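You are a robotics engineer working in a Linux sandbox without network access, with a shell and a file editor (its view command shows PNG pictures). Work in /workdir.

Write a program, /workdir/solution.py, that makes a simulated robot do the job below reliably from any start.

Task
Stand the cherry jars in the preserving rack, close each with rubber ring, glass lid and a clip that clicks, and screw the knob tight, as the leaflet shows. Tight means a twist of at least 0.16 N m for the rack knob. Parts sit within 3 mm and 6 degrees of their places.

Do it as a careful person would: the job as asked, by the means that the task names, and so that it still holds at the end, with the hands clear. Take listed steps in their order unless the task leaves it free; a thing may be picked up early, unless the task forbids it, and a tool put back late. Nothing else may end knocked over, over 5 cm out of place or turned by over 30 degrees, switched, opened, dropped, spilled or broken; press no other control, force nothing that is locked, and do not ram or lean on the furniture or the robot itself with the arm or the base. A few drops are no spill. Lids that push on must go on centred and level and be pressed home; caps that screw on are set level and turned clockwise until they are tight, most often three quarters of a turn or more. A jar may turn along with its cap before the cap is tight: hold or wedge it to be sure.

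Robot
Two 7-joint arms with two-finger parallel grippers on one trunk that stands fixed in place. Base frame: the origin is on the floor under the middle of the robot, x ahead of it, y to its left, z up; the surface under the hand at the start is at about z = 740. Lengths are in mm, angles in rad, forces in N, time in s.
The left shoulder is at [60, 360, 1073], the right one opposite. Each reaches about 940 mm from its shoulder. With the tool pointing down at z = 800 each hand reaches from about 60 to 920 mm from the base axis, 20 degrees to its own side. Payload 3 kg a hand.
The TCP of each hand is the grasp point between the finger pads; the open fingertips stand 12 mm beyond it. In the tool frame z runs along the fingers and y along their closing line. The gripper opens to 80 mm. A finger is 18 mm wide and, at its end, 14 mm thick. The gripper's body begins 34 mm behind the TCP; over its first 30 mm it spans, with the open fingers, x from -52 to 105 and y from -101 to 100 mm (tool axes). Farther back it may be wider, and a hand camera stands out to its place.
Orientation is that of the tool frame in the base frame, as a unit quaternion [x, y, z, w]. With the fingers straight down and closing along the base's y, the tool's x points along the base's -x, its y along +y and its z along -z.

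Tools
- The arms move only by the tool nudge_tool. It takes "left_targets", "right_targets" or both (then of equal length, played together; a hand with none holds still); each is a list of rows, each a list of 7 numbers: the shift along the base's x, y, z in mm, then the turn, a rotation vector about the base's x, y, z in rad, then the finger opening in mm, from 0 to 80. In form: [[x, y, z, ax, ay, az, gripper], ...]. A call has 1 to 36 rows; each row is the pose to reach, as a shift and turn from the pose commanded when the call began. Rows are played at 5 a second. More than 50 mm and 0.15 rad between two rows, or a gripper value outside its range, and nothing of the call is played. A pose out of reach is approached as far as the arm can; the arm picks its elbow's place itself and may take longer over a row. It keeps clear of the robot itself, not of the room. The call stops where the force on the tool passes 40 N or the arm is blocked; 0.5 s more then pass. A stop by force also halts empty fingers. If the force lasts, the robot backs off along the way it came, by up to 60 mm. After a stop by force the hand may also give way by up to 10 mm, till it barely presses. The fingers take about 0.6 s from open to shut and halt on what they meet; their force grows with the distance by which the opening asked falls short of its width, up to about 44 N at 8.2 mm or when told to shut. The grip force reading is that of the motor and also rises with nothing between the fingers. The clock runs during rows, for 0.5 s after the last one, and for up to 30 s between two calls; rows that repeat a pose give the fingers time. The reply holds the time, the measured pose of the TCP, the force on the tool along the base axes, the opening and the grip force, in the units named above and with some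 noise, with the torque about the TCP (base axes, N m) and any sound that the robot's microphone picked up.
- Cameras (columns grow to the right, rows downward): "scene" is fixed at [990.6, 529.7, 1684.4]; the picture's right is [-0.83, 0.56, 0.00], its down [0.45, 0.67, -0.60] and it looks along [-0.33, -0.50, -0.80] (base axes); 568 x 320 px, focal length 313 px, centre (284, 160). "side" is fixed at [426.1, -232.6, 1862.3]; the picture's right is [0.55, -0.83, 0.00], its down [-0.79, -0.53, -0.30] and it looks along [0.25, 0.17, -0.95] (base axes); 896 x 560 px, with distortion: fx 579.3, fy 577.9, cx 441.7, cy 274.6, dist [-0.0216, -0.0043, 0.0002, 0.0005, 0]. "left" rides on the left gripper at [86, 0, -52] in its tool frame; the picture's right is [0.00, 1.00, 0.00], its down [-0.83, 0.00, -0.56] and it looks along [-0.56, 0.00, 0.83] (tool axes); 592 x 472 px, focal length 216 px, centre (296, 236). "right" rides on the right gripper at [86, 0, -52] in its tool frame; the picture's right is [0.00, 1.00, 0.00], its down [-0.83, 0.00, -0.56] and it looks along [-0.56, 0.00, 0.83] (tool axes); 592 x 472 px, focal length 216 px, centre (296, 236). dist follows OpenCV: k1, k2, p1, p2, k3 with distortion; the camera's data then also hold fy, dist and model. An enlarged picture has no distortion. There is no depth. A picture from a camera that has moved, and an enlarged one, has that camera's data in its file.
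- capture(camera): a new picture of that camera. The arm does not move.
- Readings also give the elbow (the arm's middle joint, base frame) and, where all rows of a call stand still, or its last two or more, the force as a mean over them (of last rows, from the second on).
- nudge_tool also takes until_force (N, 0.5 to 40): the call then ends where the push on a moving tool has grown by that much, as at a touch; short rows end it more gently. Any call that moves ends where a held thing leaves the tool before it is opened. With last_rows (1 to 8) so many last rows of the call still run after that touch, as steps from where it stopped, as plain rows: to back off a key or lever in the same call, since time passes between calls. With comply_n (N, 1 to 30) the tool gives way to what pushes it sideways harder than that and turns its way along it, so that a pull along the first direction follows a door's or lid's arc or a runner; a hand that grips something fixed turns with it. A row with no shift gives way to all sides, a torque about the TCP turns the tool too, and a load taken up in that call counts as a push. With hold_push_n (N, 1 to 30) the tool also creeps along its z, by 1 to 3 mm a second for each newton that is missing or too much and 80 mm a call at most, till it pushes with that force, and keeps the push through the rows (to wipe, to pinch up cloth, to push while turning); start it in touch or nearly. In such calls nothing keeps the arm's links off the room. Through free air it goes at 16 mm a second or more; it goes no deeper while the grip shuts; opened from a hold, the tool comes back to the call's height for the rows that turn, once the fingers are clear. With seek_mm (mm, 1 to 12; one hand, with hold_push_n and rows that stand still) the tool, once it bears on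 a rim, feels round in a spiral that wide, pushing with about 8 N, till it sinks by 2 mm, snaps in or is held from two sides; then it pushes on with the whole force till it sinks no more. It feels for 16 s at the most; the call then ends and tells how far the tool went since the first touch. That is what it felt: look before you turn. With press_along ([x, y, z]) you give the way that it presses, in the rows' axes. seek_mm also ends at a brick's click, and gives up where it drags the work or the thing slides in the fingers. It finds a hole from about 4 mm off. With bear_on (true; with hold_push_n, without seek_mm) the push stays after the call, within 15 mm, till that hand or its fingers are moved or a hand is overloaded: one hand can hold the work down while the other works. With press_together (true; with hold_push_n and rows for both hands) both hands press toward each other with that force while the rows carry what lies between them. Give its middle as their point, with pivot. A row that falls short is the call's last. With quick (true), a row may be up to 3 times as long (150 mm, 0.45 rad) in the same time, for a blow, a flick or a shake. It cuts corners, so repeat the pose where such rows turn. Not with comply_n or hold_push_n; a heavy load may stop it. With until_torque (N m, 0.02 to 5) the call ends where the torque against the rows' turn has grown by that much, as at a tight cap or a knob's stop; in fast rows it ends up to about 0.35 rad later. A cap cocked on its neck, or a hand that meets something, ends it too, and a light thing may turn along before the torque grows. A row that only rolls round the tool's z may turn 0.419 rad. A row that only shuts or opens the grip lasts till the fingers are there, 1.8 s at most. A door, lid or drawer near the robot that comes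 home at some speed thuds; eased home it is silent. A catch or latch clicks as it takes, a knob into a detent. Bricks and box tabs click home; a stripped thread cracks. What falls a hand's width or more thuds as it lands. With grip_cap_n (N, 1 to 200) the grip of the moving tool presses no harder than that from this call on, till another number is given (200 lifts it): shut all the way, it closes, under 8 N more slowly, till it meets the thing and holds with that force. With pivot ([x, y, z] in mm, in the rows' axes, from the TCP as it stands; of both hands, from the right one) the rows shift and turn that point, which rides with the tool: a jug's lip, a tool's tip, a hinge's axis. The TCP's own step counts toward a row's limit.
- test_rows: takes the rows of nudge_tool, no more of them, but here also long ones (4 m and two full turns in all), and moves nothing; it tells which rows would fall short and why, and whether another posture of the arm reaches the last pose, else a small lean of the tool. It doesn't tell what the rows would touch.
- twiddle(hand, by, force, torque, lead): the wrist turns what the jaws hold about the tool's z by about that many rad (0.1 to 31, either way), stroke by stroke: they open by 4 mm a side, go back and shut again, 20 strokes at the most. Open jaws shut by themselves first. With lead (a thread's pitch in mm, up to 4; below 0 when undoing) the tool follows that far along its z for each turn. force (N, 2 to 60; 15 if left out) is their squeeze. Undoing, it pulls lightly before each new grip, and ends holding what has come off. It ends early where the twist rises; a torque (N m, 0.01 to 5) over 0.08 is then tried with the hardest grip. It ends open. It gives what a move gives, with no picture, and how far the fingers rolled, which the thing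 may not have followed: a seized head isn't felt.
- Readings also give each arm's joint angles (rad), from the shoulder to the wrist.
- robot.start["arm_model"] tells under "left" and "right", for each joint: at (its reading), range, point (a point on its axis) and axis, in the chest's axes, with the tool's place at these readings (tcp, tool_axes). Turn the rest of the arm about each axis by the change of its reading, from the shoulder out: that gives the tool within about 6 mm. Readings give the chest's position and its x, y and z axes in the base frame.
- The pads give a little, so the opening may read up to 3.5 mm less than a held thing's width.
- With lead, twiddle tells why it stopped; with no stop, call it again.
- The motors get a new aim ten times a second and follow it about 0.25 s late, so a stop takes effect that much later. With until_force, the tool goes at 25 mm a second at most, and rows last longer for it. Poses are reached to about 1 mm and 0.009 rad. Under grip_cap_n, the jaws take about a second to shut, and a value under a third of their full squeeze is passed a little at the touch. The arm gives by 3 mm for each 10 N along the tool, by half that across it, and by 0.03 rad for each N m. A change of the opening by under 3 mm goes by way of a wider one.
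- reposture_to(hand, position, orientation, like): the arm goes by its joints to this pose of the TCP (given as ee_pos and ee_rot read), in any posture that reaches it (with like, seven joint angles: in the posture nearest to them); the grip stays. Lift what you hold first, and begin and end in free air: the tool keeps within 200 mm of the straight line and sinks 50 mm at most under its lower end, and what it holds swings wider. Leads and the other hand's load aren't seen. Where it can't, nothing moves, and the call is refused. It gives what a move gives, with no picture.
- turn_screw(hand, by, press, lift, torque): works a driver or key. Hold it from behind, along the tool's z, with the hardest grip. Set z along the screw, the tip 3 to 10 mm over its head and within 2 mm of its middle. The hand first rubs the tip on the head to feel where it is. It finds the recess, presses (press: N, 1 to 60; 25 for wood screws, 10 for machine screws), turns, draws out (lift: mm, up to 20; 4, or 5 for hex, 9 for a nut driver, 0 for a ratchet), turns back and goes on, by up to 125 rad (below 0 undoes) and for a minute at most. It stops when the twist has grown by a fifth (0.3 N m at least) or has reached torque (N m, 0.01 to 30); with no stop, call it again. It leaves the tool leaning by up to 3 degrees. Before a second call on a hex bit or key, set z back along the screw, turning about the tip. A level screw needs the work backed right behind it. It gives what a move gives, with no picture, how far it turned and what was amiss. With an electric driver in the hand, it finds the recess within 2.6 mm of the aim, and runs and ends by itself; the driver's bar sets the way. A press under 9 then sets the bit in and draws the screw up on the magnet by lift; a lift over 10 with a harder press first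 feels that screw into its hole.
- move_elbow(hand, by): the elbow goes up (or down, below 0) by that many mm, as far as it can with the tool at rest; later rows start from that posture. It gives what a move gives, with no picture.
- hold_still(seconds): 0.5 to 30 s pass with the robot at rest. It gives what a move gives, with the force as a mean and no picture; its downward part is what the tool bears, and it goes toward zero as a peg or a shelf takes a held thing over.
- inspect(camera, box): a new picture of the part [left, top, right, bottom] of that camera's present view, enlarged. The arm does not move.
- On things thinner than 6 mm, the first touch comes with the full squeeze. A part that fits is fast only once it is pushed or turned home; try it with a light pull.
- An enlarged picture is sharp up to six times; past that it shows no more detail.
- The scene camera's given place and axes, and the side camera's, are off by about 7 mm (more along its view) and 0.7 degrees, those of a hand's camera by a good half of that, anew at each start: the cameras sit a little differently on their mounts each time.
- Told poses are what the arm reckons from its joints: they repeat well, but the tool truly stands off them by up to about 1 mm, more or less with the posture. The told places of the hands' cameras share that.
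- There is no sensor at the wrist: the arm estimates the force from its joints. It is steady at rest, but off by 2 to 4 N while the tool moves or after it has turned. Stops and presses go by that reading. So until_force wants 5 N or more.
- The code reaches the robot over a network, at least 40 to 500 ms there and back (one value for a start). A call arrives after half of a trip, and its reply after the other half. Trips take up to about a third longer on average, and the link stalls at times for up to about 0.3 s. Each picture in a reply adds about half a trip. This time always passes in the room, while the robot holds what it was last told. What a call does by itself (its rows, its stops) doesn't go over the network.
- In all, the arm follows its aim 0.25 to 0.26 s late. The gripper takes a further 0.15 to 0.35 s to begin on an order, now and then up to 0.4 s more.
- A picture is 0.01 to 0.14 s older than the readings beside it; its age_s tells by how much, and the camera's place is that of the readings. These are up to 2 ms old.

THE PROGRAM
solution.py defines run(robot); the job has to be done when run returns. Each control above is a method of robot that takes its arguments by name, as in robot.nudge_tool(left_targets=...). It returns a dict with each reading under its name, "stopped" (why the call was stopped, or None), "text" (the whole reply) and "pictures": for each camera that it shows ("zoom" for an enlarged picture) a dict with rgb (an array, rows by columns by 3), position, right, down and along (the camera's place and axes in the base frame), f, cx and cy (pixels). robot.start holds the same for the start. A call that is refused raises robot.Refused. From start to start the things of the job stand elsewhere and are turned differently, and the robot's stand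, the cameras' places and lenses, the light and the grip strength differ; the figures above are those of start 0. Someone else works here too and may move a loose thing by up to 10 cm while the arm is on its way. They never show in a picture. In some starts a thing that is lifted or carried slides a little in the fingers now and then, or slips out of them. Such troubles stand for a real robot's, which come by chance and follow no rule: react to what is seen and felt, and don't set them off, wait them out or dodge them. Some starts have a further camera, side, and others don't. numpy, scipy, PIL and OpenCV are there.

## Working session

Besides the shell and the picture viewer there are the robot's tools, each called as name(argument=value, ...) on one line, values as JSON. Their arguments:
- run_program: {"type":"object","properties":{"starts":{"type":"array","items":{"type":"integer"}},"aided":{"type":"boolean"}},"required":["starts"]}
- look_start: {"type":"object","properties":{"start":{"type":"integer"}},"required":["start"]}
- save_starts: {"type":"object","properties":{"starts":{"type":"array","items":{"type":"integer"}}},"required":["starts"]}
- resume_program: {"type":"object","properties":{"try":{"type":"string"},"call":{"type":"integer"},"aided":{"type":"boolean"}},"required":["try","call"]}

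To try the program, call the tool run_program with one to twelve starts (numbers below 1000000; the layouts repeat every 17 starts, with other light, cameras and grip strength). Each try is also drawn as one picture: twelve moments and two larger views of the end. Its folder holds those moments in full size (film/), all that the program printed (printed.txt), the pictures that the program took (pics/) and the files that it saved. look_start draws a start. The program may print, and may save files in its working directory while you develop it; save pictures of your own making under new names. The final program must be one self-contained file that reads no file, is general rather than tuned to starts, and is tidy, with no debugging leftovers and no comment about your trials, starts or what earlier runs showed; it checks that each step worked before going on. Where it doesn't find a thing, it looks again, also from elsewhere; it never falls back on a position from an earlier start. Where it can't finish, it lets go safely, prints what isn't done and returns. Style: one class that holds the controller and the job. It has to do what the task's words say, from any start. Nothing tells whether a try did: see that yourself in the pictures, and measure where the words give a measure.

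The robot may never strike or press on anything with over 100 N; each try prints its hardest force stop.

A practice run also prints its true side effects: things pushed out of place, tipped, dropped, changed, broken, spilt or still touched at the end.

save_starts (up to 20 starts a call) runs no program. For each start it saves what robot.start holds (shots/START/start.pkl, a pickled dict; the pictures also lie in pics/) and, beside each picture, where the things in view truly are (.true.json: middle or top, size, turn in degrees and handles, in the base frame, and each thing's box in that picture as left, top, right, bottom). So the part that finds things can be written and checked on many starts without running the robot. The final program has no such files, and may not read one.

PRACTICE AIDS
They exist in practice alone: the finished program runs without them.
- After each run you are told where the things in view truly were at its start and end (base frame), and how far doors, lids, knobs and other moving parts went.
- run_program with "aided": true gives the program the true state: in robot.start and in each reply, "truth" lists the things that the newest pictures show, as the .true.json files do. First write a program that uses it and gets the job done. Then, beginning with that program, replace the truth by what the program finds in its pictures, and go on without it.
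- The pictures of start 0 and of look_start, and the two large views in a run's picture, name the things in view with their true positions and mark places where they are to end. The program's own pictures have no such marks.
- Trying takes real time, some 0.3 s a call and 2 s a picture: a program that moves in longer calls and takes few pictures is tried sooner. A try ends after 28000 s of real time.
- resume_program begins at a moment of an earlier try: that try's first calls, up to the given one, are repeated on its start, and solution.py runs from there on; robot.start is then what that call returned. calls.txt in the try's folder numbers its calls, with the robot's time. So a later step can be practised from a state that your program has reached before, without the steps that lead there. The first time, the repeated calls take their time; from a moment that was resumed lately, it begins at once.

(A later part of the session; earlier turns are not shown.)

```bash
cd /workdir/dev; cp core.py core_v4.py; wc -l head.py job.py hooks.py; cat head.py
```

```text
  517 head.py
  688 job.py
   63 hooks.py
 1268 total
"""Stands four cherry jars in the preserving rack, closes them and screws the knob tight.

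Lengths are in mm and angles in rad. A pose is a 4 x 4 matrix. A part's own frame has its origin
under the middle of its foot and z up; a clip's x runs along it, a ring's x toward its tab.
"""
import itertools
import math
from functools import partial
from types import SimpleNamespace as Record

import cv2
import numpy as np
from numpy.linalg import inv, norm
from scipy.ndimage import gaussian_filter1d
from scipy.spatial.transform import Rotation

TABLE = 740.0
TABLE_HALF = np.array([359.0, 649.0])
RAILS = 16.0                      # height of the rails on which the rings lie
CLEAR = TABLE + 175               # nothing but the leaflet stands this high
SIDES = {'left': 1, 'right': -1}
STATIONS = ((540, 430), (680, 230), (520, 40))
STEPS = ('jar', 'ring', 'lid', 'clip', 'knob')
STACK = (0, 85, 85, 91, 108)      # height of what stands on a seat after each step
FULL = [4, 4, 4, 4]
FAINT = 0.03                      # contrast per pixel of an edge that counts half

# tips: height above the part's foot of the fingertips in the grip; match: how well its outline must fit a picture
# seated, home, rim: heights above the table of its foot in place, of its foot or the fingertips once it cannot
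# miss that place, and of the edge that it must pass on the way
PARTS = {
    'jar': Record(radius=28, height=81, tips=42.5, width=51, opening=70, force=30, match=0.36, seated=4, home=10, rim=17),
    'ring': Record(radius=28, height=3, tips=-1, width=54.5, opening=70, force=15, match=0.55, seated=76, home=78.4, rim=85),
    'lid': Record(radius=28, height=12, tips=1.5, width=55, opening=70, force=20, match=0.5, seated=79, home=82, rim=85),
    'clip': Record(radius=33, height=42, tips=32.5, width=13, opening=28, force=40, match=0.42, seated=64.5, home=76, rim=91),
    'knob': Record(radius=17, height=42, tips=19, width=32.5, opening=52, force=30, match=0.42, seated=134.5, home=148, rim=147),
    'rack': Record(radius=100, height=147, tips=112, width=9, opening=40, force=40, match=0.38),
}
# A part on its side is a kind of its own, with its origin under its middle and its x toward its top.
# To be stood up it is gripped at x = ahead, with the tool at the pitch lean.
LYING = {
    'lying jar': Record(standing='jar', radius=48, height=54, tips=18, ahead=10, lean=-0.39),
    'lying clip': Record(standing='clip', radius=39, height=12.2, tips=1.5, ahead=24, lean=-0.39),
    'lying knob': Record(standing='knob', radius=26, height=32.4, tips=9, ahead=12, lean=-0.48),
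}
PARTS.update({kind: Record(**{**vars(PARTS[part.standing]), **vars(part)}) for kind, part in LYING.items()})


# ---------------------------------------------------------------------------------------- poses

def pose(position=(0, 0, 0), turn=(0, 0, 0)):
    matrix = np.eye(4)
    matrix[:3, :3] = Rotation.from_rotvec(turn).as_matrix()
    matrix[:3, 3] = position
    return matrix


def upright(x, y, z, yaw=0.0):
    return pose((x, y, z), (0, 0, yaw))


def hand_pose(x, y, z, yaw=0.0, pitch=0.0):
    """The tool pointing down; a pitch below 0 leans it back toward its camera."""
    return upright(x, y, z, yaw) @ pose(turn=(0, np.pi + pitch, 0))


def raised(matrix, by):
    return pose((0, 0, by)) @ matrix


def moved(matrix, points):
    return np.asarray(points, float) @ matrix[:3, :3].T + matrix[:3, 3]


def turn_of(matrix):
    return Rotation.from_matrix(matrix[:3, :3]).as_rotvec()


def yaw_of(matrix):
    return math.atan2(-matrix[0, 1], matrix[1, 1])


def tilt_of(matrix):
    return math.acos(min(1.0, abs(matrix[2, 2])))


def apart(a, b):
    return norm(a[:2, 3] - b[:2, 3])


def angle_between(a, b):
    return norm(turn_of(inv(a) @ b))


def wrapped(angle, period=2 * np.pi):
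    return (angle + period / 2) % period - period / 2


def on_rails(place):
    return place[2, 3] > TABLE + RAILS / 2


def shoulder(hand):
    return np.array([60.0, 360 * SIDES[hand], 1073])


def bearing(hand, tool):
    x, y, _ = tool[:3, 3] - shoulder(hand)
    return math.atan2(y, x)


def twist(hand, tool):
    """The tool's yaw against the arm's direction, counted so that it never passes the wrist's stop."""
    middle = -0.8 * SIDES[hand]
    return middle + wrapped(yaw_of(tool) - bearing(hand, tool) - middle)


def swing(hand, a, b):
    """How far the tool turns about the vertical on its way from a to b."""
    return twist(hand, b) + bearing(hand, b) - twist(hand, a) - bearing(hand, a)


def between(hand, a, b, share):
    """The tool's pose on its way from a to b."""
    first, last = (upright(*matrix[:3, 3], yaw_of(matrix)) for matrix in (a, b))
    lean = inv(first) @ a
    frame = upright(*(a[:3, 3] + share * (b[:3, 3] - a[:3, 3])), yaw_of(a) + share * swing(hand, a, b))
    return frame @ pose(turn=share * turn_of(inv(last) @ b @ inv(lean))) @ lean


def changed(place, change, pivot):
    """A pose after a shift and a turn in the axes of pivot, which is given in the pose's own frame."""
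    return place @ pivot @ pose(change[:3], change[3:]) @ inv(pivot)


# ---------------------------------------------------------------------------------------- shapes

def box(x, y, z):
    return np.array(list(itertools.product(x, y, z)), float)


def circle(radius, z, corners=48):
    angle = (np.arange(corners) + 0.5) * 2 * np.pi / corners
    return np.stack([radius * np.cos(angle), radius * np.sin(angle), np.full(corners, z)], 1)


def band(inner, outer, z):
    """Points that fill a flat ring."""
    points = patch((-outer, outer), (-outer, outer), z)
    radius = norm(points[:, :2], axis=1)
    return points[(radius >= inner) & (radius <= outer)]


def patch(x, y, z, step=1.5):
    """Points that fill a flat rectangle."""
    return box(np.arange(x[0], x[1] + 0.1, step), np.arange(y[0], y[1] + 0.1, step), [z])


def toppled(kind):
    """The pose of a part's own frame in the frame that it has when it lies."""
    part = PARTS[kind]
    return pose((-PARTS[part.standing].height / 2, 0, part.height / 2), (0, np.pi / 2, 0)) @ upright(0, 0, 0, np.pi / 2)


def forms_of(kind):
    """The kinds as which a part may be found: standing and, if it can topple, lying."""
    standing = LYING[kind].standing if kind in LYING else kind
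    return [standing] + [form for form, part in LYING.items() if part.standing == standing]


def hull_of(kind):
    part = PARTS[kind]
    if kind in LYING:
        return moved(toppled(kind), hull_of(part.standing))
    if kind == 'clip':
        return box((-33, -11, 11, 33), (-6, 6), (0, part.height))
    if kind == 'knob':
        return np.vstack([circle(9, 0, 16), circle(part.radius, 20, 16), circle(part.radius, part.height, 16)])
    return np.vstack([circle(part.radius, 0, 16), circle(part.radius, part.height, 16)])


def finger_points(opening):
    depths = np.vstack([box((-9, 9), (0, 7, 15), (-5, 12)), box((-10, 10), (14, 28), [-22])])
    return np.vstack([(depths + [0, opening / 2, 0]) * [1, side, 1] for side in (-1, 1)])


SEATS = circle(65, 0, 4)
TABLE_TOP = box(*zip(-TABLE_HALF, TABLE_HALF), [0])[[0, 1, 3, 2]]
LEAFLET = np.vstack([box((-3, 208), (-216, 216), [0]), box([102], (-216, 216), [294])])
LEAFLET_SLOPE = 0.36
HAND_BODY = np.vstack([patch((-21, 21), (-101, 102), -34, 10.5), patch((-52, -28), (-16, 16), -48, 8), patch((33, 105), (-24, 24), -42, 12),
                       box((-30, 30), (-101, 101), [-90]), *[circle(55, z, 16) for z in (-110, -190, -260)]])
FOREARM = box((0, 75, 150), (-85, 0, 85), [0])    # middles of balls that cover the wrist and the forearm's end


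# An outline is a list of edge points with their directions, in the part's frame, as seen from an eye.

def line(a, b):
    a, b = np.array(a, float), np.array(b, float)
    count = max(1, round(norm(b - a)))
    share = (np.arange(count)[:, None] + 0.5) / count
    return np.hstack([a + share * (b - a), np.tile((b - a) / norm(b - a), (count, 1))])


def chain(corners):
    return np.vstack([line(a, b) for a, b in zip(corners, corners[1:])])


def loop(corners):
    return chain([*corners, corners[0]])


def arc(eye, radius, z, side=1):
    """The half of a circle that is near the eye (side 1) or far from it (side -1)."""
    edges = loop(circle(radius, z))
    return edges[side * edges[:, :2] @ eye[:2] >= 0.15 * radius * norm(eye[:2])]


def silhouette(eye, *rings):
    """The outline of the convex body around some points."""
    corners = np.vstack(rings)
    rays = corners - eye
    flat = Rotation.align_vectors([[0, 0, 1]], [rays.mean(0)])[0].apply(rays)
    return loop(corners[cv2.convexHull((flat[:, :2] / flat[:, 2:]).astype(np.float32), returnPoints=False)[:, 0]])


def finger_outline(eye, view):
    edges = []
    for side in (-1, 1):
        y = lambda depth: side * (view.opening / 2 + depth)
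        edges += [line((8.56, y(9.63), 8), (8.56, y(9.63), -3.8)), line((8.56, y(14.65), 7), (8.56, y(14.65), -3.8)),
                  line((7, y(3), 12), (7, y(12.6), 12)), line((-8.56, y(2.5), -4.84), (-8.56, y(8.1), -4.84))]
    return np.vstack(edges)


def table_outline(eye, view):
    return loop(TABLE_TOP)[::6]


def jar_outline(eye, view):
    return np.vstack([silhouette(eye, circle(22.7, 3), circle(22.7, 64.8), circle(18, 69.8)),
                      silhouette(eye, circle(23, 0), circle(26, 3), circle(26, 66.7)),
                      silhouette(eye, circle(27.9, 66.7), circle(27.9, 72)),
                      silhouette(eye, circle(21.4, 72), circle(21.4, 77.8), circle(19.6, 80.9)),
                      arc(eye, 22.7, 64.8), loop(circle(18, 69.8)), loop(circle(18.4, 80.9))])


def ring_outline(eye, view):
    return np.vstack([silhouette(eye, circle(27.25, 0), circle(27.8, 0.55), circle(27.8, 2.4), circle(27.25, 2.95)),
                      arc(eye, 21.9, 2.95), arc(eye, 22, 0, -1)])


def lid_outline(eye, view):
    return silhouette(eye, circle(27.55, 0), circle(27.9, 0.35), circle(27.9, 10.8), circle(26.9, 11.75))


def clip_outline(eye, view):
    half = [(7.75, 42.2), (7.75, 27.8), (12.9, 27.8), (30.45, 32.1), (30.45, 6.5), (33.2, 0)]
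    shape = [(-x, z) for x, z in half[::-1]] + half
    return np.vstack([chain([(x, y, z) for x, z in shape]) for y in (-6.1, 6.1)]
                     + [line((x, -6.1, z), (x, 6.1, z)) for x, z in shape if z > 30])


def knob_outline(eye, view):
    return np.vstack([silhouette(eye, circle(9.9, 14, 8), circle(17.2, 19.1, 8), circle(17.2, 35.6, 8), circle(12.35, 41.6, 8)),
                      loop(circle(12.35, 41.6, 8)), arc(eye, 9, 0)])


def stud_outline(eye, view):
    return np.vstack([silhouette(eye, circle(8, 130), circle(8, 134)), arc(eye, 8, 134), loop(circle(3, 146)),
                      silhouette(eye, circle(3.95, 134), circle(3.95, 145), circle(3, 146))])


def collar_outline(eye, view):
    return np.vstack([silhouette(eye, circle(30.2, 4), circle(30.2, 16.8)), arc(eye, 28.8, 16.8), arc(eye, 26.5, 4, -1)])


def rack_outline(eye, view):
    return np.vstack([silhouette(eye, circle(100, 0), circle(100, 4))]
                     + [collar_outline(eye - seat, view) + [*seat, 0, 0, 0] for seat in SEATS])


def lying_outline(kind, eye, view):
    frame = toppled(kind)
    edges = OUTLINES[LYING[kind].standing](moved(inv(frame), eye), view)
    return np.hstack([moved(frame, edges[:, :3]), edges[:, 3:] @ frame[:3, :3].T])


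OUTLINES = {'jar': jar_outline, 'ring': ring_outline, 'lid': lid_outline, 'clip': clip_outline, 'knob': knob_outline,
            'rack': rack_outline, 'stud': stud_outline, **{kind: partial(lying_outline, kind) for kind in LYING}}


# A pattern is a colour, points that have it, points beside them that lack it, and the turns to try in degrees.

def clip_points(y):
    return [patch((-30, -9), y, 30), patch((9, 30), y, 30), patch((-6, 6), y, 42), patch((-30, -30), y, 14), patch((30, 30), y, 14)]


def leaflet_points(y):
    return [patch((LEAFLET_SLOPE * z - 3, LEAFLET_SLOPE * z + 3), y, z, 3) for z in (20, 80, 140, 200)]


PATTERNS = {
    'leaflet': ('grey', leaflet_points((-205, 205)) + [patch((3, 12), (-205, 205), 0, 3)],
                leaflet_points((-260, -220)) + leaflet_points((220, 260)) + [patch((-12, -3), (-205, 205), 0, 3)], range(-20, 21, 2)),
    'rack': ('grey', [band(70, 98, 4)], [band(103, 120, 4)], [0]),
    'jar': ('cherry', [band(0, 21, z) for z in (10, 35, 60)], [band(32, 42, z) for z in (10, 60)], [0]),
    'ring': ('rubber', [band(22.5, 27, 2)], [band(0, 18, 2), band(31, 36, 2)], [0]),
    'lid': ('green', [band(0, 26, 8)], [band(32, 40, 8)], [0]),
    'clip': ('steel', clip_points((-3, 3)), clip_points((-16, -12)) + clip_points((12, 16))
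             + [patch((-46, -40), (-6, 6), 30), patch((40, 46), (-6, 6), 30)], range(0, 180, 10)),
    'knob': ('brown', [band(0, 14, z) for z in (22, 38)], [band(23, 32, 30)], [0]),
    'lying jar': ('cherry', [patch((-34, 26), (-19, 19), 27)], [band(48, 58, 27), patch((-30, 30), (32, 40), 27), patch((-30, 30), (-40, -32), 27)],
                  range(0, 360, 20)),
    'lying clip': ('steel', [patch((-20, 10), (y, y), 6) for y in (-30, 30)] + [patch((9, 9), (-30, 30), 6), patch((12, 21), (-7, 7), 6, 4.5)],
                   [patch((-20, -2), (-20, 20), 6, 3), band(42, 48, 6)], range(0, 360, 15)),
    'lying knob': ('brown', [patch((-2, 18), (-13, 13), 16), patch((-18, -2), (-7, 7), 16)], [band(29, 38, 16)], range(0, 360, 20)),
}


# ---------------------------------------------------------------------------------------- pictures

def project(view, points, place=np.eye(4)):
    seen = moved(inv(view.camera) @ place, points)
    return view.centre + view.f * seen[..., :2] / np.maximum(seen[..., 2:], 1.0)


def sample(image, pixels):
    return cv2.remap(image, np.clip(pixels, -9e3, 9e3).astype(np.float32), None, cv2.INTER_LINEAR)


def covered(view, points, place):
    """The part of the picture that a convex body covers."""
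    corners = np.clip(project(view, points, place), -9e3, 9e3).astype(np.int32)
    return cv2.fillConvexPoly(np.zeros_like(view.clear), cv2.convexHull(corners), 1.0)


def hide(view, points, place):
    view.clear *= 1 - covered(view, points, place)


def hide_gripper(view):
    hide(view, box((-22, 22), (-101, 101), (-60, -33)), view.tool)
    for side in (-1, 1):
        y = lambda *depths: [side * (view.opening / 2 + depth) for depth in depths]
        hide(view, box((-9, 9), y(0, 15.3), (-6, 12.5)), view.tool)
        hide(view, np.vstack([box((-10, 10), y(7, 18), [-4]), box((-10, 10), y(12, 29), (-34, -20))]), view.tool)


def chroma(rgb):
    logs = np.log(rgb.astype(np.float32) + 8)
    return logs[..., ::2] - logs[..., 1:2]


def develop(view, wood):
    """Adds what edges are found in, and how much each pixel looks like each material, given the table's colour."""
    r, g, b = cv2.split(view.rgb.astype(np.float32))
    light = (r + g + b) / 3
    channels = np.dstack([light, 2 * (r - math.exp(wood[0]) * g), 2 * (b - math.exp(wood[1]) * g)])
    view.contrast = channels / (cv2.GaussianBlur(light, (0, 0), 12) + 30)[..., None]
    red, blue = cv2.split(chroma(cv2.GaussianBlur(view.rgb, (0, 0), 0.6)) - wood)
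    ramp = lambda value, none, full: np.clip((value - none) / (full - none), 0, 1).astype(np.float32)
    around = cv2.medianBlur(view.rgb, 35)
    brighter = np.log((light + 20) / (around.mean(2) + 20))
    unlike = np.maximum(brighter, -0.45 * brighter) + 1.5 * norm(chroma(view.rgb) - chroma(around), axis=2)
    view.colours = {
        'steel': ramp(unlike, 0.15, 0.5) * ramp(red + blue, -0.3, -0.2) * ramp(red, 0.4, 0.25),
        'green': ramp(red + blue, -0.1, -0.28),
        'grey': ramp(blue - red, 0.02, 0.32) * ramp(red + blue, -0.25, -0.15) * ramp(red, 0.06, 0),
        'cherry': ramp(red + 2 * blue, 0.25, 0.6) * ramp(red, 0.05, 0.2) * ramp(blue, -0.05, 0.08) * ramp(g, 85, 55),
        'rubber': ramp(red, 0.25, 0.7) * ramp(r, 45, 90),
        'brown': np.sqrt(ramp(red - 0.5 * blue, 0.1, 0.8)) * ramp(red - 3 * blue, -0.1, 0.1) * ramp(red, 1.1, 0.8),
    }


def search(views, kind, low, high, count, foot=0.0):
    """The places (score, pose) in an area where the pictures best show a kind of thing."""
    colour, inside, outside, turns = PATTERNS[kind]
    inside, outside = np.vstack(inside), np.vstack(outside)
    points = np.vstack([inside, outside])
    weights = np.r_[np.full(len(inside), 1 / len(inside)), np.full(len(outside), -1 / len(outside))]
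    size = norm(points[:, :2], axis=1).max()
    cell = 3.0 if size < 150 else 6.0
    rim = int(size / cell) + 2
    x, y = np.meshgrid(*[np.arange(a - rim * cell, b + rim * cell, cell) for a, b in zip(low, high)], indexing='ij')
    scores = np.zeros((len(turns), *x.shape))
    for z in np.unique(points[:, 2]):
        spots, total, trust = np.dstack([x, y, np.full_like(x, TABLE + foot + z)]), 0.0, 1e-6
        for view in views:
            pixels, rays = project(view, spots), spots - view.camera[:3, 3]
            weight = sample(view.clear, pixels) * (rays[..., 2] / norm(rays, axis=2)) ** 4
            total, trust = total + weight * sample(view.colours[colour], pixels), trust + weight
        layer, level = (total / trust).astype(np.float32), points[:, 2] == z
        for score, turn in zip(scores, turns):
            cells = np.round(moved(upright(0, 0, 0, math.radians(turn)), points[level])[:, :2] / cell).astype(int) + rim
            kernel = np.zeros((2 * rim + 1,) * 2, np.float32)
            np.add.at(kernel, tuple(cells.T), weights[level])
            score += cv2.filter2D(layer, -1, kernel)
    x, y, score, best = (values[rim:-rim, rim:-rim] for values in (x, y, scores.max(0), scores.argmax(0)))
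    found = []
    while len(found) < count and score.max() > 0.07:
        at = np.unravel_index(score.argmax(), score.shape)
        found.append((float(score[at]), upright(x[at], y[at], TABLE + foot, math.radians(turns[best[at]]))))
        score[np.hypot(x - x[at], y - y[at]) < max(45, 0.8 * size)] = 0
    return found


def edge_pixels(view, edges, place, pivot):
    """Where the edge points show, their normals there, and how a change of the pose shifts them."""
    pixels = project(view, edges[:, :3], place)
    along = project(view, edges[:, :3] + 0.1 * edges[:, 3:], place) - pixels
    normals = along[:, ::-1] * [-1, 1] / np.maximum(norm(along, axis=1, keepdims=True), 1e-9)
    slopes = [project(view, edges[:, :3], changed(place, step, pivot)) - pixels for step in np.eye(6) / 1000]
    return pixels, normals, 1000 * np.stack(slopes, -1)


def scan(views, outline, place, pivot, reach, count):
    """The changes of the pose within reach that lay the most edge points on edges, the grid's steps and their size in pixels."""
    outlines = [outline(moved(inv(place), view.camera[:3, 3]), view) for view in views]
    outlines = [edges[::len(edges) // 300 + 1] for edges in outlines]
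    sights = [edge_pixels(view, edges, place, pivot) for view, edges in zip(views, outlines)]
    speed = np.max([np.median(norm(slopes, axis=1), axis=0) for _, _, slopes in sights], 0)
    grain = 2.0
    while np.prod(2 * np.round(reach * speed / grain) + 1) > 12000:
        grain *= 1.2
    counts = np.round(reach * speed / grain).astype(int)
    steps = reach / np.maximum(counts, 1)
    cells = np.stack(np.meshgrid(*[np.arange(-n, n + 1) for n in counts]), -1).reshape(-1, 6)
    grid = cells * steps
    turns, score = Rotation.from_rotvec(grid[:, 3:]).as_matrix(), np.zeros(len(grid))
    for view, edges, (_, normals, _) in zip(views, outlines, sights):
        smooth = cv2.GaussianBlur(view.contrast, (0, 0), 1.3)
        gx, gy = (cv2.Sobel(smooth, -1, dx, 1 - dx, scale=1 / 8) for dx in (1, 0))
        sector = np.round(np.arctan2(normals[:, 1], normals[:, 0]) * 12 / np.pi).astype(int) % 12
        for k in np.unique(sector):
            c, s = math.cos(k * np.pi / 12), math.sin(k * np.pi / 12)
            strength = np.maximum(norm(c * gx + s * gy, axis=2) - 1.5 * norm(c * gy - s * gx, axis=2), 0)
            strength = cv2.dilate(strength / (strength + FAINT) * view.clear, np.ones((2 * int(grain / 2) + 1,) * 2))
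            points = moved(inv(pivot), edges[sector == k, :3]) @ turns.transpose(0, 2, 1) + grid[:, None, :3]
            score += sample(cv2.GaussianBlur(strength, (0, 0), grain / 3), project(view, points, place @ pivot)).sum(1)
    changes = []
    while len(changes) < count and score.max() >= 0:
        changes.append(grid[score.argmax()])
        score[np.abs(cells - cells[score.argmax()]).max(1) <= 3] = -1
    return changes, steps, grain


def nearest_edges(view, pixels, normals, width):
    """For each point, how far along its normal the likeliest edge lies, and how much that edge counts."""
    offsets = np.arange(-12, 12.1, 0.5)
    across = pixels[:, None] + offsets[:, None] * normals[:, None]
    profile = np.mean([sample(view.contrast, across + k * normals[:, None, ::-1] * [-1, 1]) for k in range(-2, 3)], 0)
    slope = 2 * norm(gaussian_filter1d(profile, 2.0, axis=1, order=1), axis=2)
    before, here, after = slope[:, :-2], slope[:, 1:-1], slope[:, 2:]
    merit = (here > before) * (here >= after) * here / (here + FAINT) / (1 + (offsets[1:-1] / width) ** 2)
    best = np.arange(len(merit)), merit.argmax(1)
    bend = np.maximum(2 * here[best] - before[best] - after[best], 1e-6)
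    gap = offsets[1:-1][best[1]] + 0.25 * np.clip((after[best] - before[best]) / bend, -1, 1)
    return gap, merit[best] / (1 + (gap / width) ** 2)


def refine(views, outline, place, pivot, spread, change):
    """Draws an outline onto the nearest edges. Returns how well it then matches (0 to 1) and the change of the pose."""
    prior = 20 / np.maximum(spread, 1e-6) ** 2
    for width in (6, 4, 3, 2, 2, 2, 2, 2):
        at = changed(place, change, pivot)
        matrix, pull, weights = np.diag(prior), -prior * change, []
        for view in views:
            pixels, normals, slopes = edge_pixels(view, outline(moved(inv(at), view.camera[:3, 3]), view), at, pivot)
            seen = sample(view.clear, pixels[None])[0] > 0.99
            gap, weight = nearest_edges(view, pixels, normals, width)
            rows = np.einsum('ni,nij->nj', normals, slopes)
            matrix += rows.T @ (rows * (weight * seen)[:, None])
            pull += rows.T @ (weight * seen * gap)
            weights.extend(weight[seen])
        change = change + np.linalg.solve(matrix, pull)
    return float(sum(weights) / max(len(weights), 45 * len(views))), change


def fit(views, outline, place, spread, pivot=np.eye(4), tries=6):
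    """How well (0 to 1) and at which pose near place an outline matches the pictures.

    spread is how far the pose may be off along and about the axes of pivot.
    """
    spread = np.array(spread, float)
    changes, steps, grain = scan(views, outline, place, pivot, spread, tries)
    if grain > 5:
        changes = [change + scan(views, outline, changed(place, change, pivot), pivot, np.minimum(1.5 * steps, spread), 1)[0][0]
                   for change in changes]
    results = [refine(views, outline, place, pivot, spread, change) for change in changes + [np.zeros(6)] * (tries > 1)]
    match, change = max(results, key=lambda result: result[0] - 0.03 * norm(result[1] / (spread + 1e-6)))
    return match, changed(place, change, pivot)


def recognise(views, kinds, place):
    """The best (match, pose, kind) for a part on the table near a place, whichever way it is turned."""
    return max(((*fit(views, OUTLINES[kind], upright(*place[:2, 3], TABLE, yaw), (18, 18, 0, 0, 0, 0.27), tries=1), kind)
                for kind in kinds for yaw in np.radians(range(0, 360, 30))), key=lambda item: item[0])


def nearest(views, place, count):
    return sorted(views, key=lambda view: apart(view.camera, place))[:count]


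def toward_tab(view, place):
    """A ring's pose, turned so that its x points to the tab."""
    spots = circle(32.5, 3, 180)
    red = sample(view.colours['rubber'], project(view, spots, place)[None])[0]
    x, y, _ = spots[gaussian_filter1d(red, 4, mode='wrap').argmax()]
    return place @ upright(0, 0, 0, math.atan2(y, x))


def camera_pose(picture):
    axes = np.array([picture['right'], picture['down'], picture['along']]).T
    return pose(picture['position'], Rotation.from_matrix(axes).as_rotvec())
```

```bash
cd /workdir; ls runs/018_start69; awk -v a=0 -v b=85 '{if($2=="nudge"||$2=="twidd")n=$1; if(n>=a&&n<=b)print}' runs/018_start69/log.txt | cut -c1-200 | head -150
```

```text
calls.txt
film
film.png
log.txt
pics
printed.txt
rec.pkl
solution.py
free_hand
    1 nudge 1.5 l [595.3, 213.1, 1101.4] F [1.8, -0.2, 0.4] w 80.0 0.0 J0.1 
    2 nudge 4.4 l [449.6, 560.1, 1149.9] F [0.9, 1.7, -0.4] w 80.0 0.1 J0.2 
    3 nudge 5.7 r [474.2, -244.9, 1150.1] F [-0.3, 1.4, -0.6] w 80.0 0.0 J0.0 
    4 nudge 8.2 r [450.0, -560.5, 1149.8] F [0.4, 0.9, 0.7] w 80.0 0.0 J0.2 
free_hand
survey 0
    5 nudge 10.0 r [540.9, -429.0, 1149.7] F [0.5, 1.1, 0.2] w 80.0 0.0 J0.2 
calibrate
    6 nudge 11.9 r [540.5, -429.5, 1150.2] F [0.0, -0.1, 0.3] w 14.4 0.0 J0.2 
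    8 nudge 14.0 r [540.5, -429.5, 1150.2] F [0.0, -0.3, 0.2] w 70.6 0.1 J0.2 
  fit calibrate finger_outline [7, 9] q0.73 [ 1.4  1.9 -3.6] y-0.0 t0.0 d [ 1.4   1.95 -3.58] [ 0.  0. -0.]
  fit calibrate finger_outline [7, 9] q0.82 [ 1.4  2.  -3.5] y0.0 t0.3 d [-0.02  0.01  0.05] [0.33 0.02 0.03]
    11 nudge 17.8 r [679.7, -229.7, 1150.1] F [0.2, 0.9, -0.4] w 70.6 0.0 J0.2 
    13 nudge 20.5 r [519.9, -40.3, 1150.7] F [0.6, -0.5, 0.1] w 70.6 0.0 J0.2 
    15 nudge 24.5 r [450.1, -560.8, 1150.3] F [0.5, 0.2, -0.2] w 70.6 0.0 J0.4 
    16 nudge 26.4 l [539.9, 430.4, 1149.5] F [0.5, -1.0, -0.1] w 80.0 0.1 J0.2 
calibrate
    17 nudge 28.1 l [539.7, 429.9, 1149.9] F [0.4, 0.9, 0.9] w 13.7 0.0 J0.2 
    19 nudge 30.6 l [539.7, 429.9, 1149.9] F [1.3, 0.9, 1.3] w 69.8 0.0 J0.2 
  fit calibrate finger_outline [18, 20] q0.69 [ 0.9  2.2 -4.6] y0.0 t0.0 d [ 0.86  2.16 -4.63] [ 0. -0.  0.]
  fit calibrate finger_outline [18, 20] q0.72 [ 0.9  2.2 -4.7] y0.2 t0.1 d [ 0.04  0.05 -0.02] [ 0.11 -0.01  0.18]
    22 nudge 34.3 l [680.2, 229.4, 1149.4] F [1.1, 0.4, -0.4] w 69.8 0.1 J0.2 
    24 nudge 36.9 l [519.5, 40.2, 1150.5] F [0.6, -0.5, 0.7] w 69.8 0.0 J0.2 
  fit survey table_outline [10, 12, 14, 21, 23, 25] q0.60 [838.7 -56.6 740. ] y-0.0 t0.0 d [ 78.72 -56.63   0.  ] [-0. -0. -0.]
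  fit survey rack_outline [12, 14] q0.48 [806.9 -74.2 740. ] y-26.0 t0.0 d [1.5  1.71 0.  ] [-0.   -0.   10.96]
  fit survey rack_outline [12, 14] q0.47 [806.6 -74.2 740. ] y-23.8 t0.0 d [1.63 1.12 0.  ] [-0.   -0.   -1.77]
  fit survey rack_outline [12, 14] q0.46 [806.6 -74.2 740. ] y-16.9 t0.0 d [1.84 0.7  0.  ] [-0.   -0.   -9.92]
  fit survey rack_outline [12, 14] q0.65 [808.1 -74.3 740. ] y22.7 t0.0 d [ 3.38 -0.15  0.  ] [ 0.    0.   14.71]
  fit survey rack_outline [12, 14] q0.65 [808.1 -74.1 740. ] y23.4 t0.0 d [ 3.32 -0.81  0.  ] [-0.    0.    0.41]
  fit survey rack_outline [12, 14] q0.65 [808.1 -73.9 740. ] y23.7 t0.0 d [ 3.08 -1.49  0.  ] [ -0.     0.   -14.26]
  fit survey lid_outline [25, 14, 23] q0.69 [624.5   7.  740. ] y0.0 t0.0 d [-0.23  0.67 -0.  ] [0. 0. 0.]
  fit survey lid_outline [12, 10, 14] q0.69 [ 730.9 -304.4  740. ] y-0.0 t0.0 d [ 1.19 -1.77  0.  ] [-0.  0. -0.]
  fit survey lid_outline [12, 10, 14] q0.76 [ 877.2 -274.2  740. ] y0.0 t0.0 d [ 0.53 -1.61 -0.  ] [-0.  0.  0.]
  fit survey lid_outline [12, 10, 14] q0.77 [ 902.  -368.8  740. ] y0.0 t0.0 d [ 1.27 -0.12  0.  ] [-0.  0.  0.]
  fit survey lid_outline [12, 10, 14] q0.34 [1127.4 -288.1  740. ] y0.0 t0.0 d [10.68  2.57  0.  ] [-0.  0.  0.]
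  fit survey lid_outline [12, 10, 14] q0.33 [1128.  -411.9  740. ] y-0.0 t0.0 d [  5.25 -10.32   0.  ] [-0. -0. -0.]
  fit survey ring_outline [10, 12, 14] q0.77 [ 557.2 -414.4  756. ] y-0.0 t0.0 d [-1.54 -0.81  0.  ] [-0.  0. -0.]
  fit survey ring_outline [12, 10, 14] q0.78 [ 559.1 -339.3  756. ] y-0.0 t0.0 d [ 0.41 -0.7   0.  ] [-0. -0. -0.]
  fit survey ring_outline [12, 10, 14] q0.78 [ 561.1 -264.2  756. ] y0.0 t0.0 d [-0.64 -0.54  0.  ] [-0. -0.  0.]
  fit survey ring_outline [12, 14, 25] q0.80 [ 562.8 -188.8  756. ] y-0.0 t0.0 d [-1.87 -0.13  0.  ] [-0. -0. -0.]
  fit survey ring_outline [10, 12, 14] q0.40 [ 588.4 -377.2  756. ] y-0.0 t0.0 d [2.66 0.42 0.  ] [-0.  0. -0.]
  fit survey ring_outline [10, 12, 14] q0.37 [ 531.6 -375.6  756. ] y-0.0 t0.0 d [-0.09 -0.95  0.  ] [ 0. -0. -0.]
  fit survey ring_outline [12, 10, 14] q0.43 [ 589.6 -303.1  756. ] y0.0 t0.0 d [ 3.87 -0.49  0.  ] [-0.  0.  0.]
  fit survey ring_outline [12, 10, 14] q0.39 [ 529.1 -301.3  756. ] y-0.0 t0.0 d [-2.58 -1.63  0.  ] [-0. -0. -0.]
  fit survey ring_outline [12, 14, 10] q0.43 [ 591.3 -227.9  756. ] y-0.0 t0.0 d [ 2.57 -0.28 -0.  ] [-0.  0. -0.]
  fit survey ring_outline [10, 12, 14] q0.57 [ 555.9 -420.   740. ] y0.0 t0.0 d [-2.8  -3.39  0.  ] [-0.  0.  0.]
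  fit survey ring_outline [12, 10, 14] q0.59 [ 557.7 -342.3  740. ] y-0.0 t0.0 d [-0.99 -0.63  0.  ] [-0.  0. -0.]
  fit survey ring_outline [12, 10, 14] q0.59 [ 559.7 -264.7  740. ] y-0.0 t0.0 d [-1.99  1.94  0.  ] [-0.  0. -0.]
  fit survey ring_outline [12, 14, 25] q0.63 [ 565.8 -194.8  740. ] y0.0 t0.0 d [ 1.09 -3.16  0.  ] [-0. -0.  0.]
  fit survey ring_outline [10, 12, 14] q0.34 [ 602.9 -408.1  740. ] y0.0 t0.0 d [-0.8   2.53  0.  ] [0. 0. 0.]
  fit survey ring_outline [10, 12, 14] q0.35 [ 530.  -381.4  740. ] y0.0 t0.0 d [ 1.3  -0.78  0.  ] [0. 0. 0.]
  fit survey ring_outline [12, 10, 14] q0.38 [ 594.6 -230.8  740. ] y0.0 t0.0 d [-0.13  2.79  0.  ] [-0.  0.  0.]
  fit survey ring_outline [12, 14, 25] q0.34 [ 610.3 -176.3  740. ] y-0.0 t0.0 d [0.59 3.36 0.  ] [-0.  0. -0.]
  fit survey ring_outline [12, 10, 14] q0.37 [ 526.6 -303.   740. ] y-0.0 t0.0 d [-5.11 -0.42  0.  ] [-0. -0. -0.]
  fit survey jar_outline [23, 25, 21] q0.51 [594.6 224.7 740. ] y0.0 t0.0 d [-0.12  2.3   0.  ] [ 0. -0.  0.]
  fit survey jar_outline [23, 21, 25] q0.52 [698.  305.7 740. ] y-0.0 t0.0 d [-1.68 -0.65 -0.  ] [ 0.  0. -0.]
  fit survey jar_outline [23, 21, 25] q0.56 [912.5 296.6 740. ] y0.0 t0.0 d [ 2.75 -0.74  0.  ] [ 0. -0.  0.]
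  fit survey jar_outline [23, 25, 14] q0.54 [647.4 127.1 740. ] y0.0 t0.0 d [1.64 0.68 0.  ] [-0.  0.  0.]
  fit survey clip_outline [23, 25, 21] q0.68 [754.4 188.  740. ] y29.2 t0.0 d [ 1.36  1.08 -0.  ] [-0.    0.   -0.76]
  fit survey clip_outline [23, 25, 21] q0.69 [854.6 200.2 740. ] y105.2 t0.0 d [-1.45 -1.6   0.  ] [-0.    0.    5.16]
  fit survey clip_outline [21, 23, 25] q0.68 [613.3 393.3 740. ] y83.1 t0.0 d [-0.04 -0.62 -0.  ] [ 0.   -0.   -6.91]
  fit survey clip_outline [23, 21, 25] q0.70 [513.1 286.2 740. ] y127.2 t0.0 d [ 5.31  0.33 -0.  ] [ 0.   -0.   -2.83]
  fit survey clip_outline [10, 12, 14] q0.30 [ 706.4 -674.2  740. ] y-177.5 t0.0 d [1.85 2.89 0.  ] [-0.    0.   12.47]
  fit survey clip_outline [23, 21, 25] q0.53 [944.4 307.  740. ] y142.8 t0.0 d [-1.71 13.38  0.  ] [0.   0.   2.79]
  fit survey clip_outline [10, 12, 14] q0.43 [ 592.3 -378.8  740. ] y88.6 t0.0 d [-1.21 -3.6   0.  ] [ 0.    0.   -1.36]
  fit survey clip_outline [12, 10, 14] q0.28 [1044.6 -667.3  740. ] y162.7 t0.0 d [0.37 8.25 0.  ] [-0.   0.   2.7]
  fit survey clip_outline [12, 10, 14] q0.27 [1130.4 -448.3  740. ] y161.2 t0.0 d [ 2.38 11.23  0.  ] [-0.   -0.   -8.83]
  fit survey knob_outline [12, 10, 14] q0.67 [ 809.5 -412.   740. ] y0.0 t0.0 d [ 1.79 -1.38  0.  ] [-0.  0.  0.]
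  fit survey knob_outline [23, 12, 21] q0.36 [1132.8  196.6  740. ] y0.0 t0.0 d [-1.94 -1.81  0.  ] [-0.  0.  0.]
  fit survey knob_outline [12, 10, 14] q0.24 [1134.8 -288.5  740. ] y0.0 t0.0 d [ 0.12 -0.88  0.  ] [-0. -0.  0.]
  fit survey knob_outline [12, 10, 14] q0.26 [1035.2 -271.5  740. ] y0.0 t0.0 d [-3.57  7.17  0.  ] [-0. -0.  0.]
  fit survey knob_outline [12, 10, 14] q0.29 [1094.3 -294.4  740. ] y-0.0 t0.0 d [  4.58 -12.76   0.  ] [ 0.  0. -0.]
  fit survey knob_outline [12, 10, 14] q0.28 [ 989.3 -282.   740. ] y-0.0 t0.0 d [ 1.61 -6.37  0.  ] [ 0.  0. -0.]
  table [838.7 -56.6 740. ] y-0.0 t0.0 leaflet [972. -30. 740.] y-4.0 t0.0 rack [808.1 -73.9 740. ] y23.7 t0.0
   jar [912.5 296.6 740. ] y0.0 t0.0 [647.4 127.1 740. ] y0.0 t0.0 [698.  305.7 740. ] y-0.0 t0.0 [594.6 224.7 740. ] y0.0 t0.0
   ring [ 559.1 -339.3  756. ] y7.0 t0.0 [ 562.8 -188.8  756. ] y-11.0 t0.0 [ 557.2 -414.4  756. ] y-15.0 t0.0 [ 561.1 -264.2  756. ] y9.0 t0.0
   lid [ 902.  -368.8  740. ] y0.0 t0.0 [ 877.2 -274.2  740. ] y0.0 t0.0 [ 730.9 -304.4  740. ] y-0.0 t0.0 [624.5   7.  740. ] y0.0 t0.0
   clip [854.6 200.2 740. ] y105.2 t0.0 [754.4 188.  740. ] y29.2 t0.0 [513.1 286.2 740. ] y127.2 t0.0 [613.3 393.3 740. ] y83.1 t0.0
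   knob [ 809.5 -412.   740. ] y0.0 t0.0
fetch rack
pick right rack [808.1 -73.9 740. ] y23.7 t0.0 [807.4 -74.1 864.8] y20.0 t6.9
    26 nudge 70.5 l [449.8, 560.3, 1150.0] F [2.3, -1.1, 0.5] w 69.8 0.1 J0.4 
    27 nudge 74.6 r [806.7, -73.6, 927.5] F [-0.2, 1.0, 0.6] w 40.6 0.0 J0.5 
    28 nudge 76.1 r [807.6, -73.9, 914.0] F [0.3, 0.1, 3.5] w 40.6 0.1 J0.5 
  fit pick rack_outline [29] q0.65 [805.1 -71.2 739.8] y22.7 t0.0 d [-1.57  3.7  -0.16] [-0.   -0.   -1.04]
take rack [805.1 -71.2 739.8] y22.7 t0.0 [804.5 -71.4 864.6] y20.0 t6.9
    30 nudge 79.3 r [804.7, -71.5, 913.4] F [1.6, -0.2, 2.8] w 40.6 0.0 J0.5 
    31 nudge 80.4 r [804.6, -71.2, 903.8] F [0.0, -0.9, 1.1] w 40.6 0.1 J0.5 
    32 nudge 83.4 r [804.3, -71.6, 864.5] F [1.0, 0.1, 1.3] w 40.6 0.1 J0.5 
    33 nudge 84.9 r [804.2, -70.8, 864.8] F [0.4, 2.4, 1.5] w 9.8 38.9 J0.5 
set_down [729.1 -96.1 865. ] y20.0 t6.7
    34 nudge 86.6 r [803.5, -71.6, 873.8] F [1.1, -0.1, -12.8] w 9.8 39.6 J0.5 
    35 nudge 90.7 r [729.0, -95.9, 875.2] F [0.8, 2.6, -12.7] w 9.8 39.2 J0.5 
    36 nudge 93.0 r [729.8, -95.9, 864.9] F [1.5, -0.8, -3.9] w 9.8 39.5 J0.5 
    37 nudge 95.4 r [729.4, -95.9, 865.1] F [-1.6, -0.1, 1.4] w 19.9 0.2 J0.5 
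    38 nudge 96.9 r [728.8, -96.0, 926.5] F [-0.7, -2.0, 0.7] w 19.9 0.0 J0.5 
pick right jar [647.4 127.1 740. ] y0.0 t0.0 [647.4 127.1 794.5] y70.0 t0.0
    39 nudge 103.7 r [647.4, 126.9, 926.2] F [-0.3, -1.4, 2.6] w 69.8 0.0 J0.5 
    40 nudge 107.8 r [647.6, 127.3, 846.8] F [-0.2, 0.3, -0.2] w 69.8 0.1 J0.5 
  fit pick jar_outline [41] q0.55 [644.3 128.6 740. ] y0.0 t0.0 d [-3.05  1.57 -0.02] [ 0. -0.  0.]
take jar [644.3 128.6 740. ] y0.0 t0.0 [644.3 128.6 794.5] y70.0 t0.0
    42 nudge 110.4 r [644.6, 128.1, 846.8] F [-0.7, -0.3, -0.6] w 69.8 0.2 J0.5 
    43 nudge 111.6 r [644.0, 128.9, 836.9] F [-0.9, 0.5, -0.2] w 69.8 0.0 J0.5 
    44 nudge 114.5 r [644.2, 128.9, 794.4] F [-0.3, -0.7, 0.7] w 69.8 0.0 J0.5 
    45 nudge 116.4 r [644.2, 128.9, 794.5] F [-0.5, -0.5, 0.8] w 51.9 27.2 J0.5 
put_on jar 3
    46 nudge 118.6 r [644.3, 128.5, 969.7] F [0.5, -1.1, -2.1] w 51.9 27.2 J0.4 
    47 nudge 121.4 r [790.2, -120.7, 969.3] F [1.3, 0.4, -4.4] w 51.9 26.9 J0.4 
    48 nudge 123.8 r [791.6, -119.9, 941.4] F [-0.9, -2.3, 0.9] w 51.9 27.4 J0.3 stopped in row 2 (right hand): the force on the tool changed by as much as was asked; the commanded pose now lies on th
SETBACK 48 the right hand did not get to its goal: stopped in row 2 (right hand): the force on the tool changed by as much as was asked; the commanded pose now lies on the row's line, as far along as 
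free_hand
    49 nudge 125.0 r [791.5, -119.8, 941.4] F [-0.8, -2.2, 0.7] w 51.9 27.0 J0.3 
    50 nudge 126.1 r [791.4, -120.1, 969.5] F [-1.3, -1.3, -1.7] w 51.9 27.6 J0.3 
set_down [689.9  84.5 794.5] y30.0 t0.2
    51 nudge 128.5 r [689.2, 85.2, 969.0] F [0.1, -1.4, -1.4] w 51.9 27.7 J0.5 
    52 nudge 134.7 r [690.0, 84.5, 839.2] F [-1.5, 1.7, -1.1] w 51.9 27.0 J0.5 
measure_load
  fit measure_load jar_outline [53] q0.50 [690.1  84.3 784.6] y-40.0 t0.3 d [ 0.31  0.24 -0.29] [ 0.3  -0.33 -0.01]
    54 nudge 138.1 r [689.9, 83.7, 810.2] F [-0.6, -1.9, -3.7] w 51.9 27.4 J0.5 
    55 nudge 141.1 r [689.7, 84.5, 795.0] F [0.3, -0.1, -0.9] w 51.9 27.0 J0.5 stopped in row 11 (right hand): the force on the tool changed by as much as was asked; the commanded pose now lies on the
    56 nudge 142.4 r [689.8, 84.6, 795.1] F [0.0, -0.3, 1.0] w 61.6 0.1 J0.5 
    57 nudge 144.4 r [689.7, 84.8, 927.6] F [0.6, -0.2, 0.6] w 61.6 0.0 J0.5 
survey 1
    58 nudge 148.1 r [506.8, -399.7, 1149.1] F [1.2, 0.1, -1.4] w 61.6 0.1 J0.4 
    60 nudge 150.8 r [647.1, -199.1, 1150.2] F [0.7, -0.2, -0.5] w 61.6 0.0 J0.4 
    62 nudge 153.3 r [486.6, -9.9, 1150.1] F [0.1, 0.9, -0.6] w 61.6 0.1 J0.4 
    64 nudge 157.4 r [449.9, -560.1, 1150.2] F [1.2, 0.0, -1.6] w 61.6 0.0 J0.7 
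    65 nudge 158.9 l [507.0, 459.7, 1149.9] F [0.6, 0.1, 0.4] w 69.8 0.0 J0.4 
    67 nudge 161.6 l [647.4, 260.4, 1149.6] F [1.0, -0.8, -1.0] w 69.8 0.0 J0.4 
    69 nudge 164.1 l [486.6, 70.2, 1149.8] F [1.7, 0.3, -0.4] w 69.8 0.1 J0.4 
  fit survey table_outline [59, 61, 63, 66, 68, 70] q0.56 [838.2 -56.7 740. ] y-0.0 t0.0 d [ 78.16 -56.73   0.  ] [ 0. -0. -0.]
  fit survey rack_outline [61, 63] q0.47 [ 808.3 -108.3  740. ] y-20.9 t0.0 d [ 1.22 -0.28  0.  ] [ 0.   -0.   -6.47]
  fit survey rack_outline [61, 63] q0.56 [ 808.9 -108.8  740. ] y16.9 t0.0 d [ 1.74 -1.05  0.  ] [-0.  -0.  16.3]
  fit survey rack_outline [61, 63] q0.64 [ 810.4 -107.2  740. ] y23.7 t0.0 d [ 3.25 -0.39  0.  ] [-0.   -0.    8.14]
  fit survey rack_outline [61, 63] q0.64 [ 810.4 -107.1  740. ] y23.7 t0.0 d [ 3.07 -1.14  0.  ] [-0.   -0.   -6.84]
  fit survey rack_outline [61, 63] q0.60 [ 809.6 -107.7  740. ] y27.1 t0.0 d [ 1.68 -1.7   0.  ] [ -0.    -0.   -18.53]
  fit survey rack_outline [61, 63] q0.47 [ 808.5 -108.5  740. ] y67.0 t0.0 d [ 0.02 -1.55  0.  ] [-0.   -0.    6.47]
  fit survey lid_outline [63, 61, 70] q0.70 [624.9   6.9 740. ] y0.0 t0.0 d [ 0.75  0.66 -0.  ] [-0.  0.  0.]
  fit survey lid_outline [61, 59, 63] q0.71 [ 730.7 -305.   740. ] y-0.0 t0.0 d [-1.43 -2.29  0.  ] [ 0.  0. -0.]
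  fit survey lid_outline [61, 59, 63] q0.78 [ 877.4 -274.5  740. ] y-0.0 t0.0 d [ 1.22 -1.8   0.  ] [-0.  0. -0.]
  fit survey lid_outline [61, 59, 63] q0.76 [ 902.8 -369.4  740. ] y0.0 t0.0 d [-0.37 -0.72  0.  ] [0. 0. 0.]
  fit survey lid_outline [61, 59, 63] q0.34 [1046.3 -287.6  740. ] y-0.0 t0.0 d [-12.81   9.14  -0.  ] [-0. -0. -0.]
  fit survey lid_outline [61, 59, 63] q0.28 [1128.5 -327.6  740. ] y-0.0 t0.0 d [9.3  2.11 0.  ] [ 0.  0. -0.]
  fit survey ring_outline [59, 61, 63] q0.77 [ 556.9 -415.1  756. ] y-0.0 t0.0 d [-1.26 -1.35  0.  ] [-0. -0. -0.]
  fit survey ring_outline [61, 59, 63] q0.78 [ 558.9 -339.7  756. ] y-0.0 t0.0 d [ 0.71 -0.99  0.  ] [-0. -0. -0.]
  fit survey ring_outline [61, 59, 63] q0.79 [ 560.8 -264.5  756. ] y-0.0 t0.0 d [-0.35 -0.81  0.  ] [-0. -0. -0.]
  fit survey ring_outline [61, 63, 59] q0.79 [ 562.7 -189.6  756. ] y-0.0 t0.0 d [-1.45 -0.85  0.  ] [-0. -0. -0.]
  fit survey ring_outline [59, 61, 63] q0.43 [ 588.5 -377.5  756. ] y0.0 t0.0 d [3.38 0.23 0.  ] [-0.  0.  0.]
  fit survey ring_outline [59, 61, 63] q0.40 [ 531.3 -378.5  756. ] y0.0 t0.0 d [ 0.13 -0.74 -0.  ] [ 0. -0.  0.]
```

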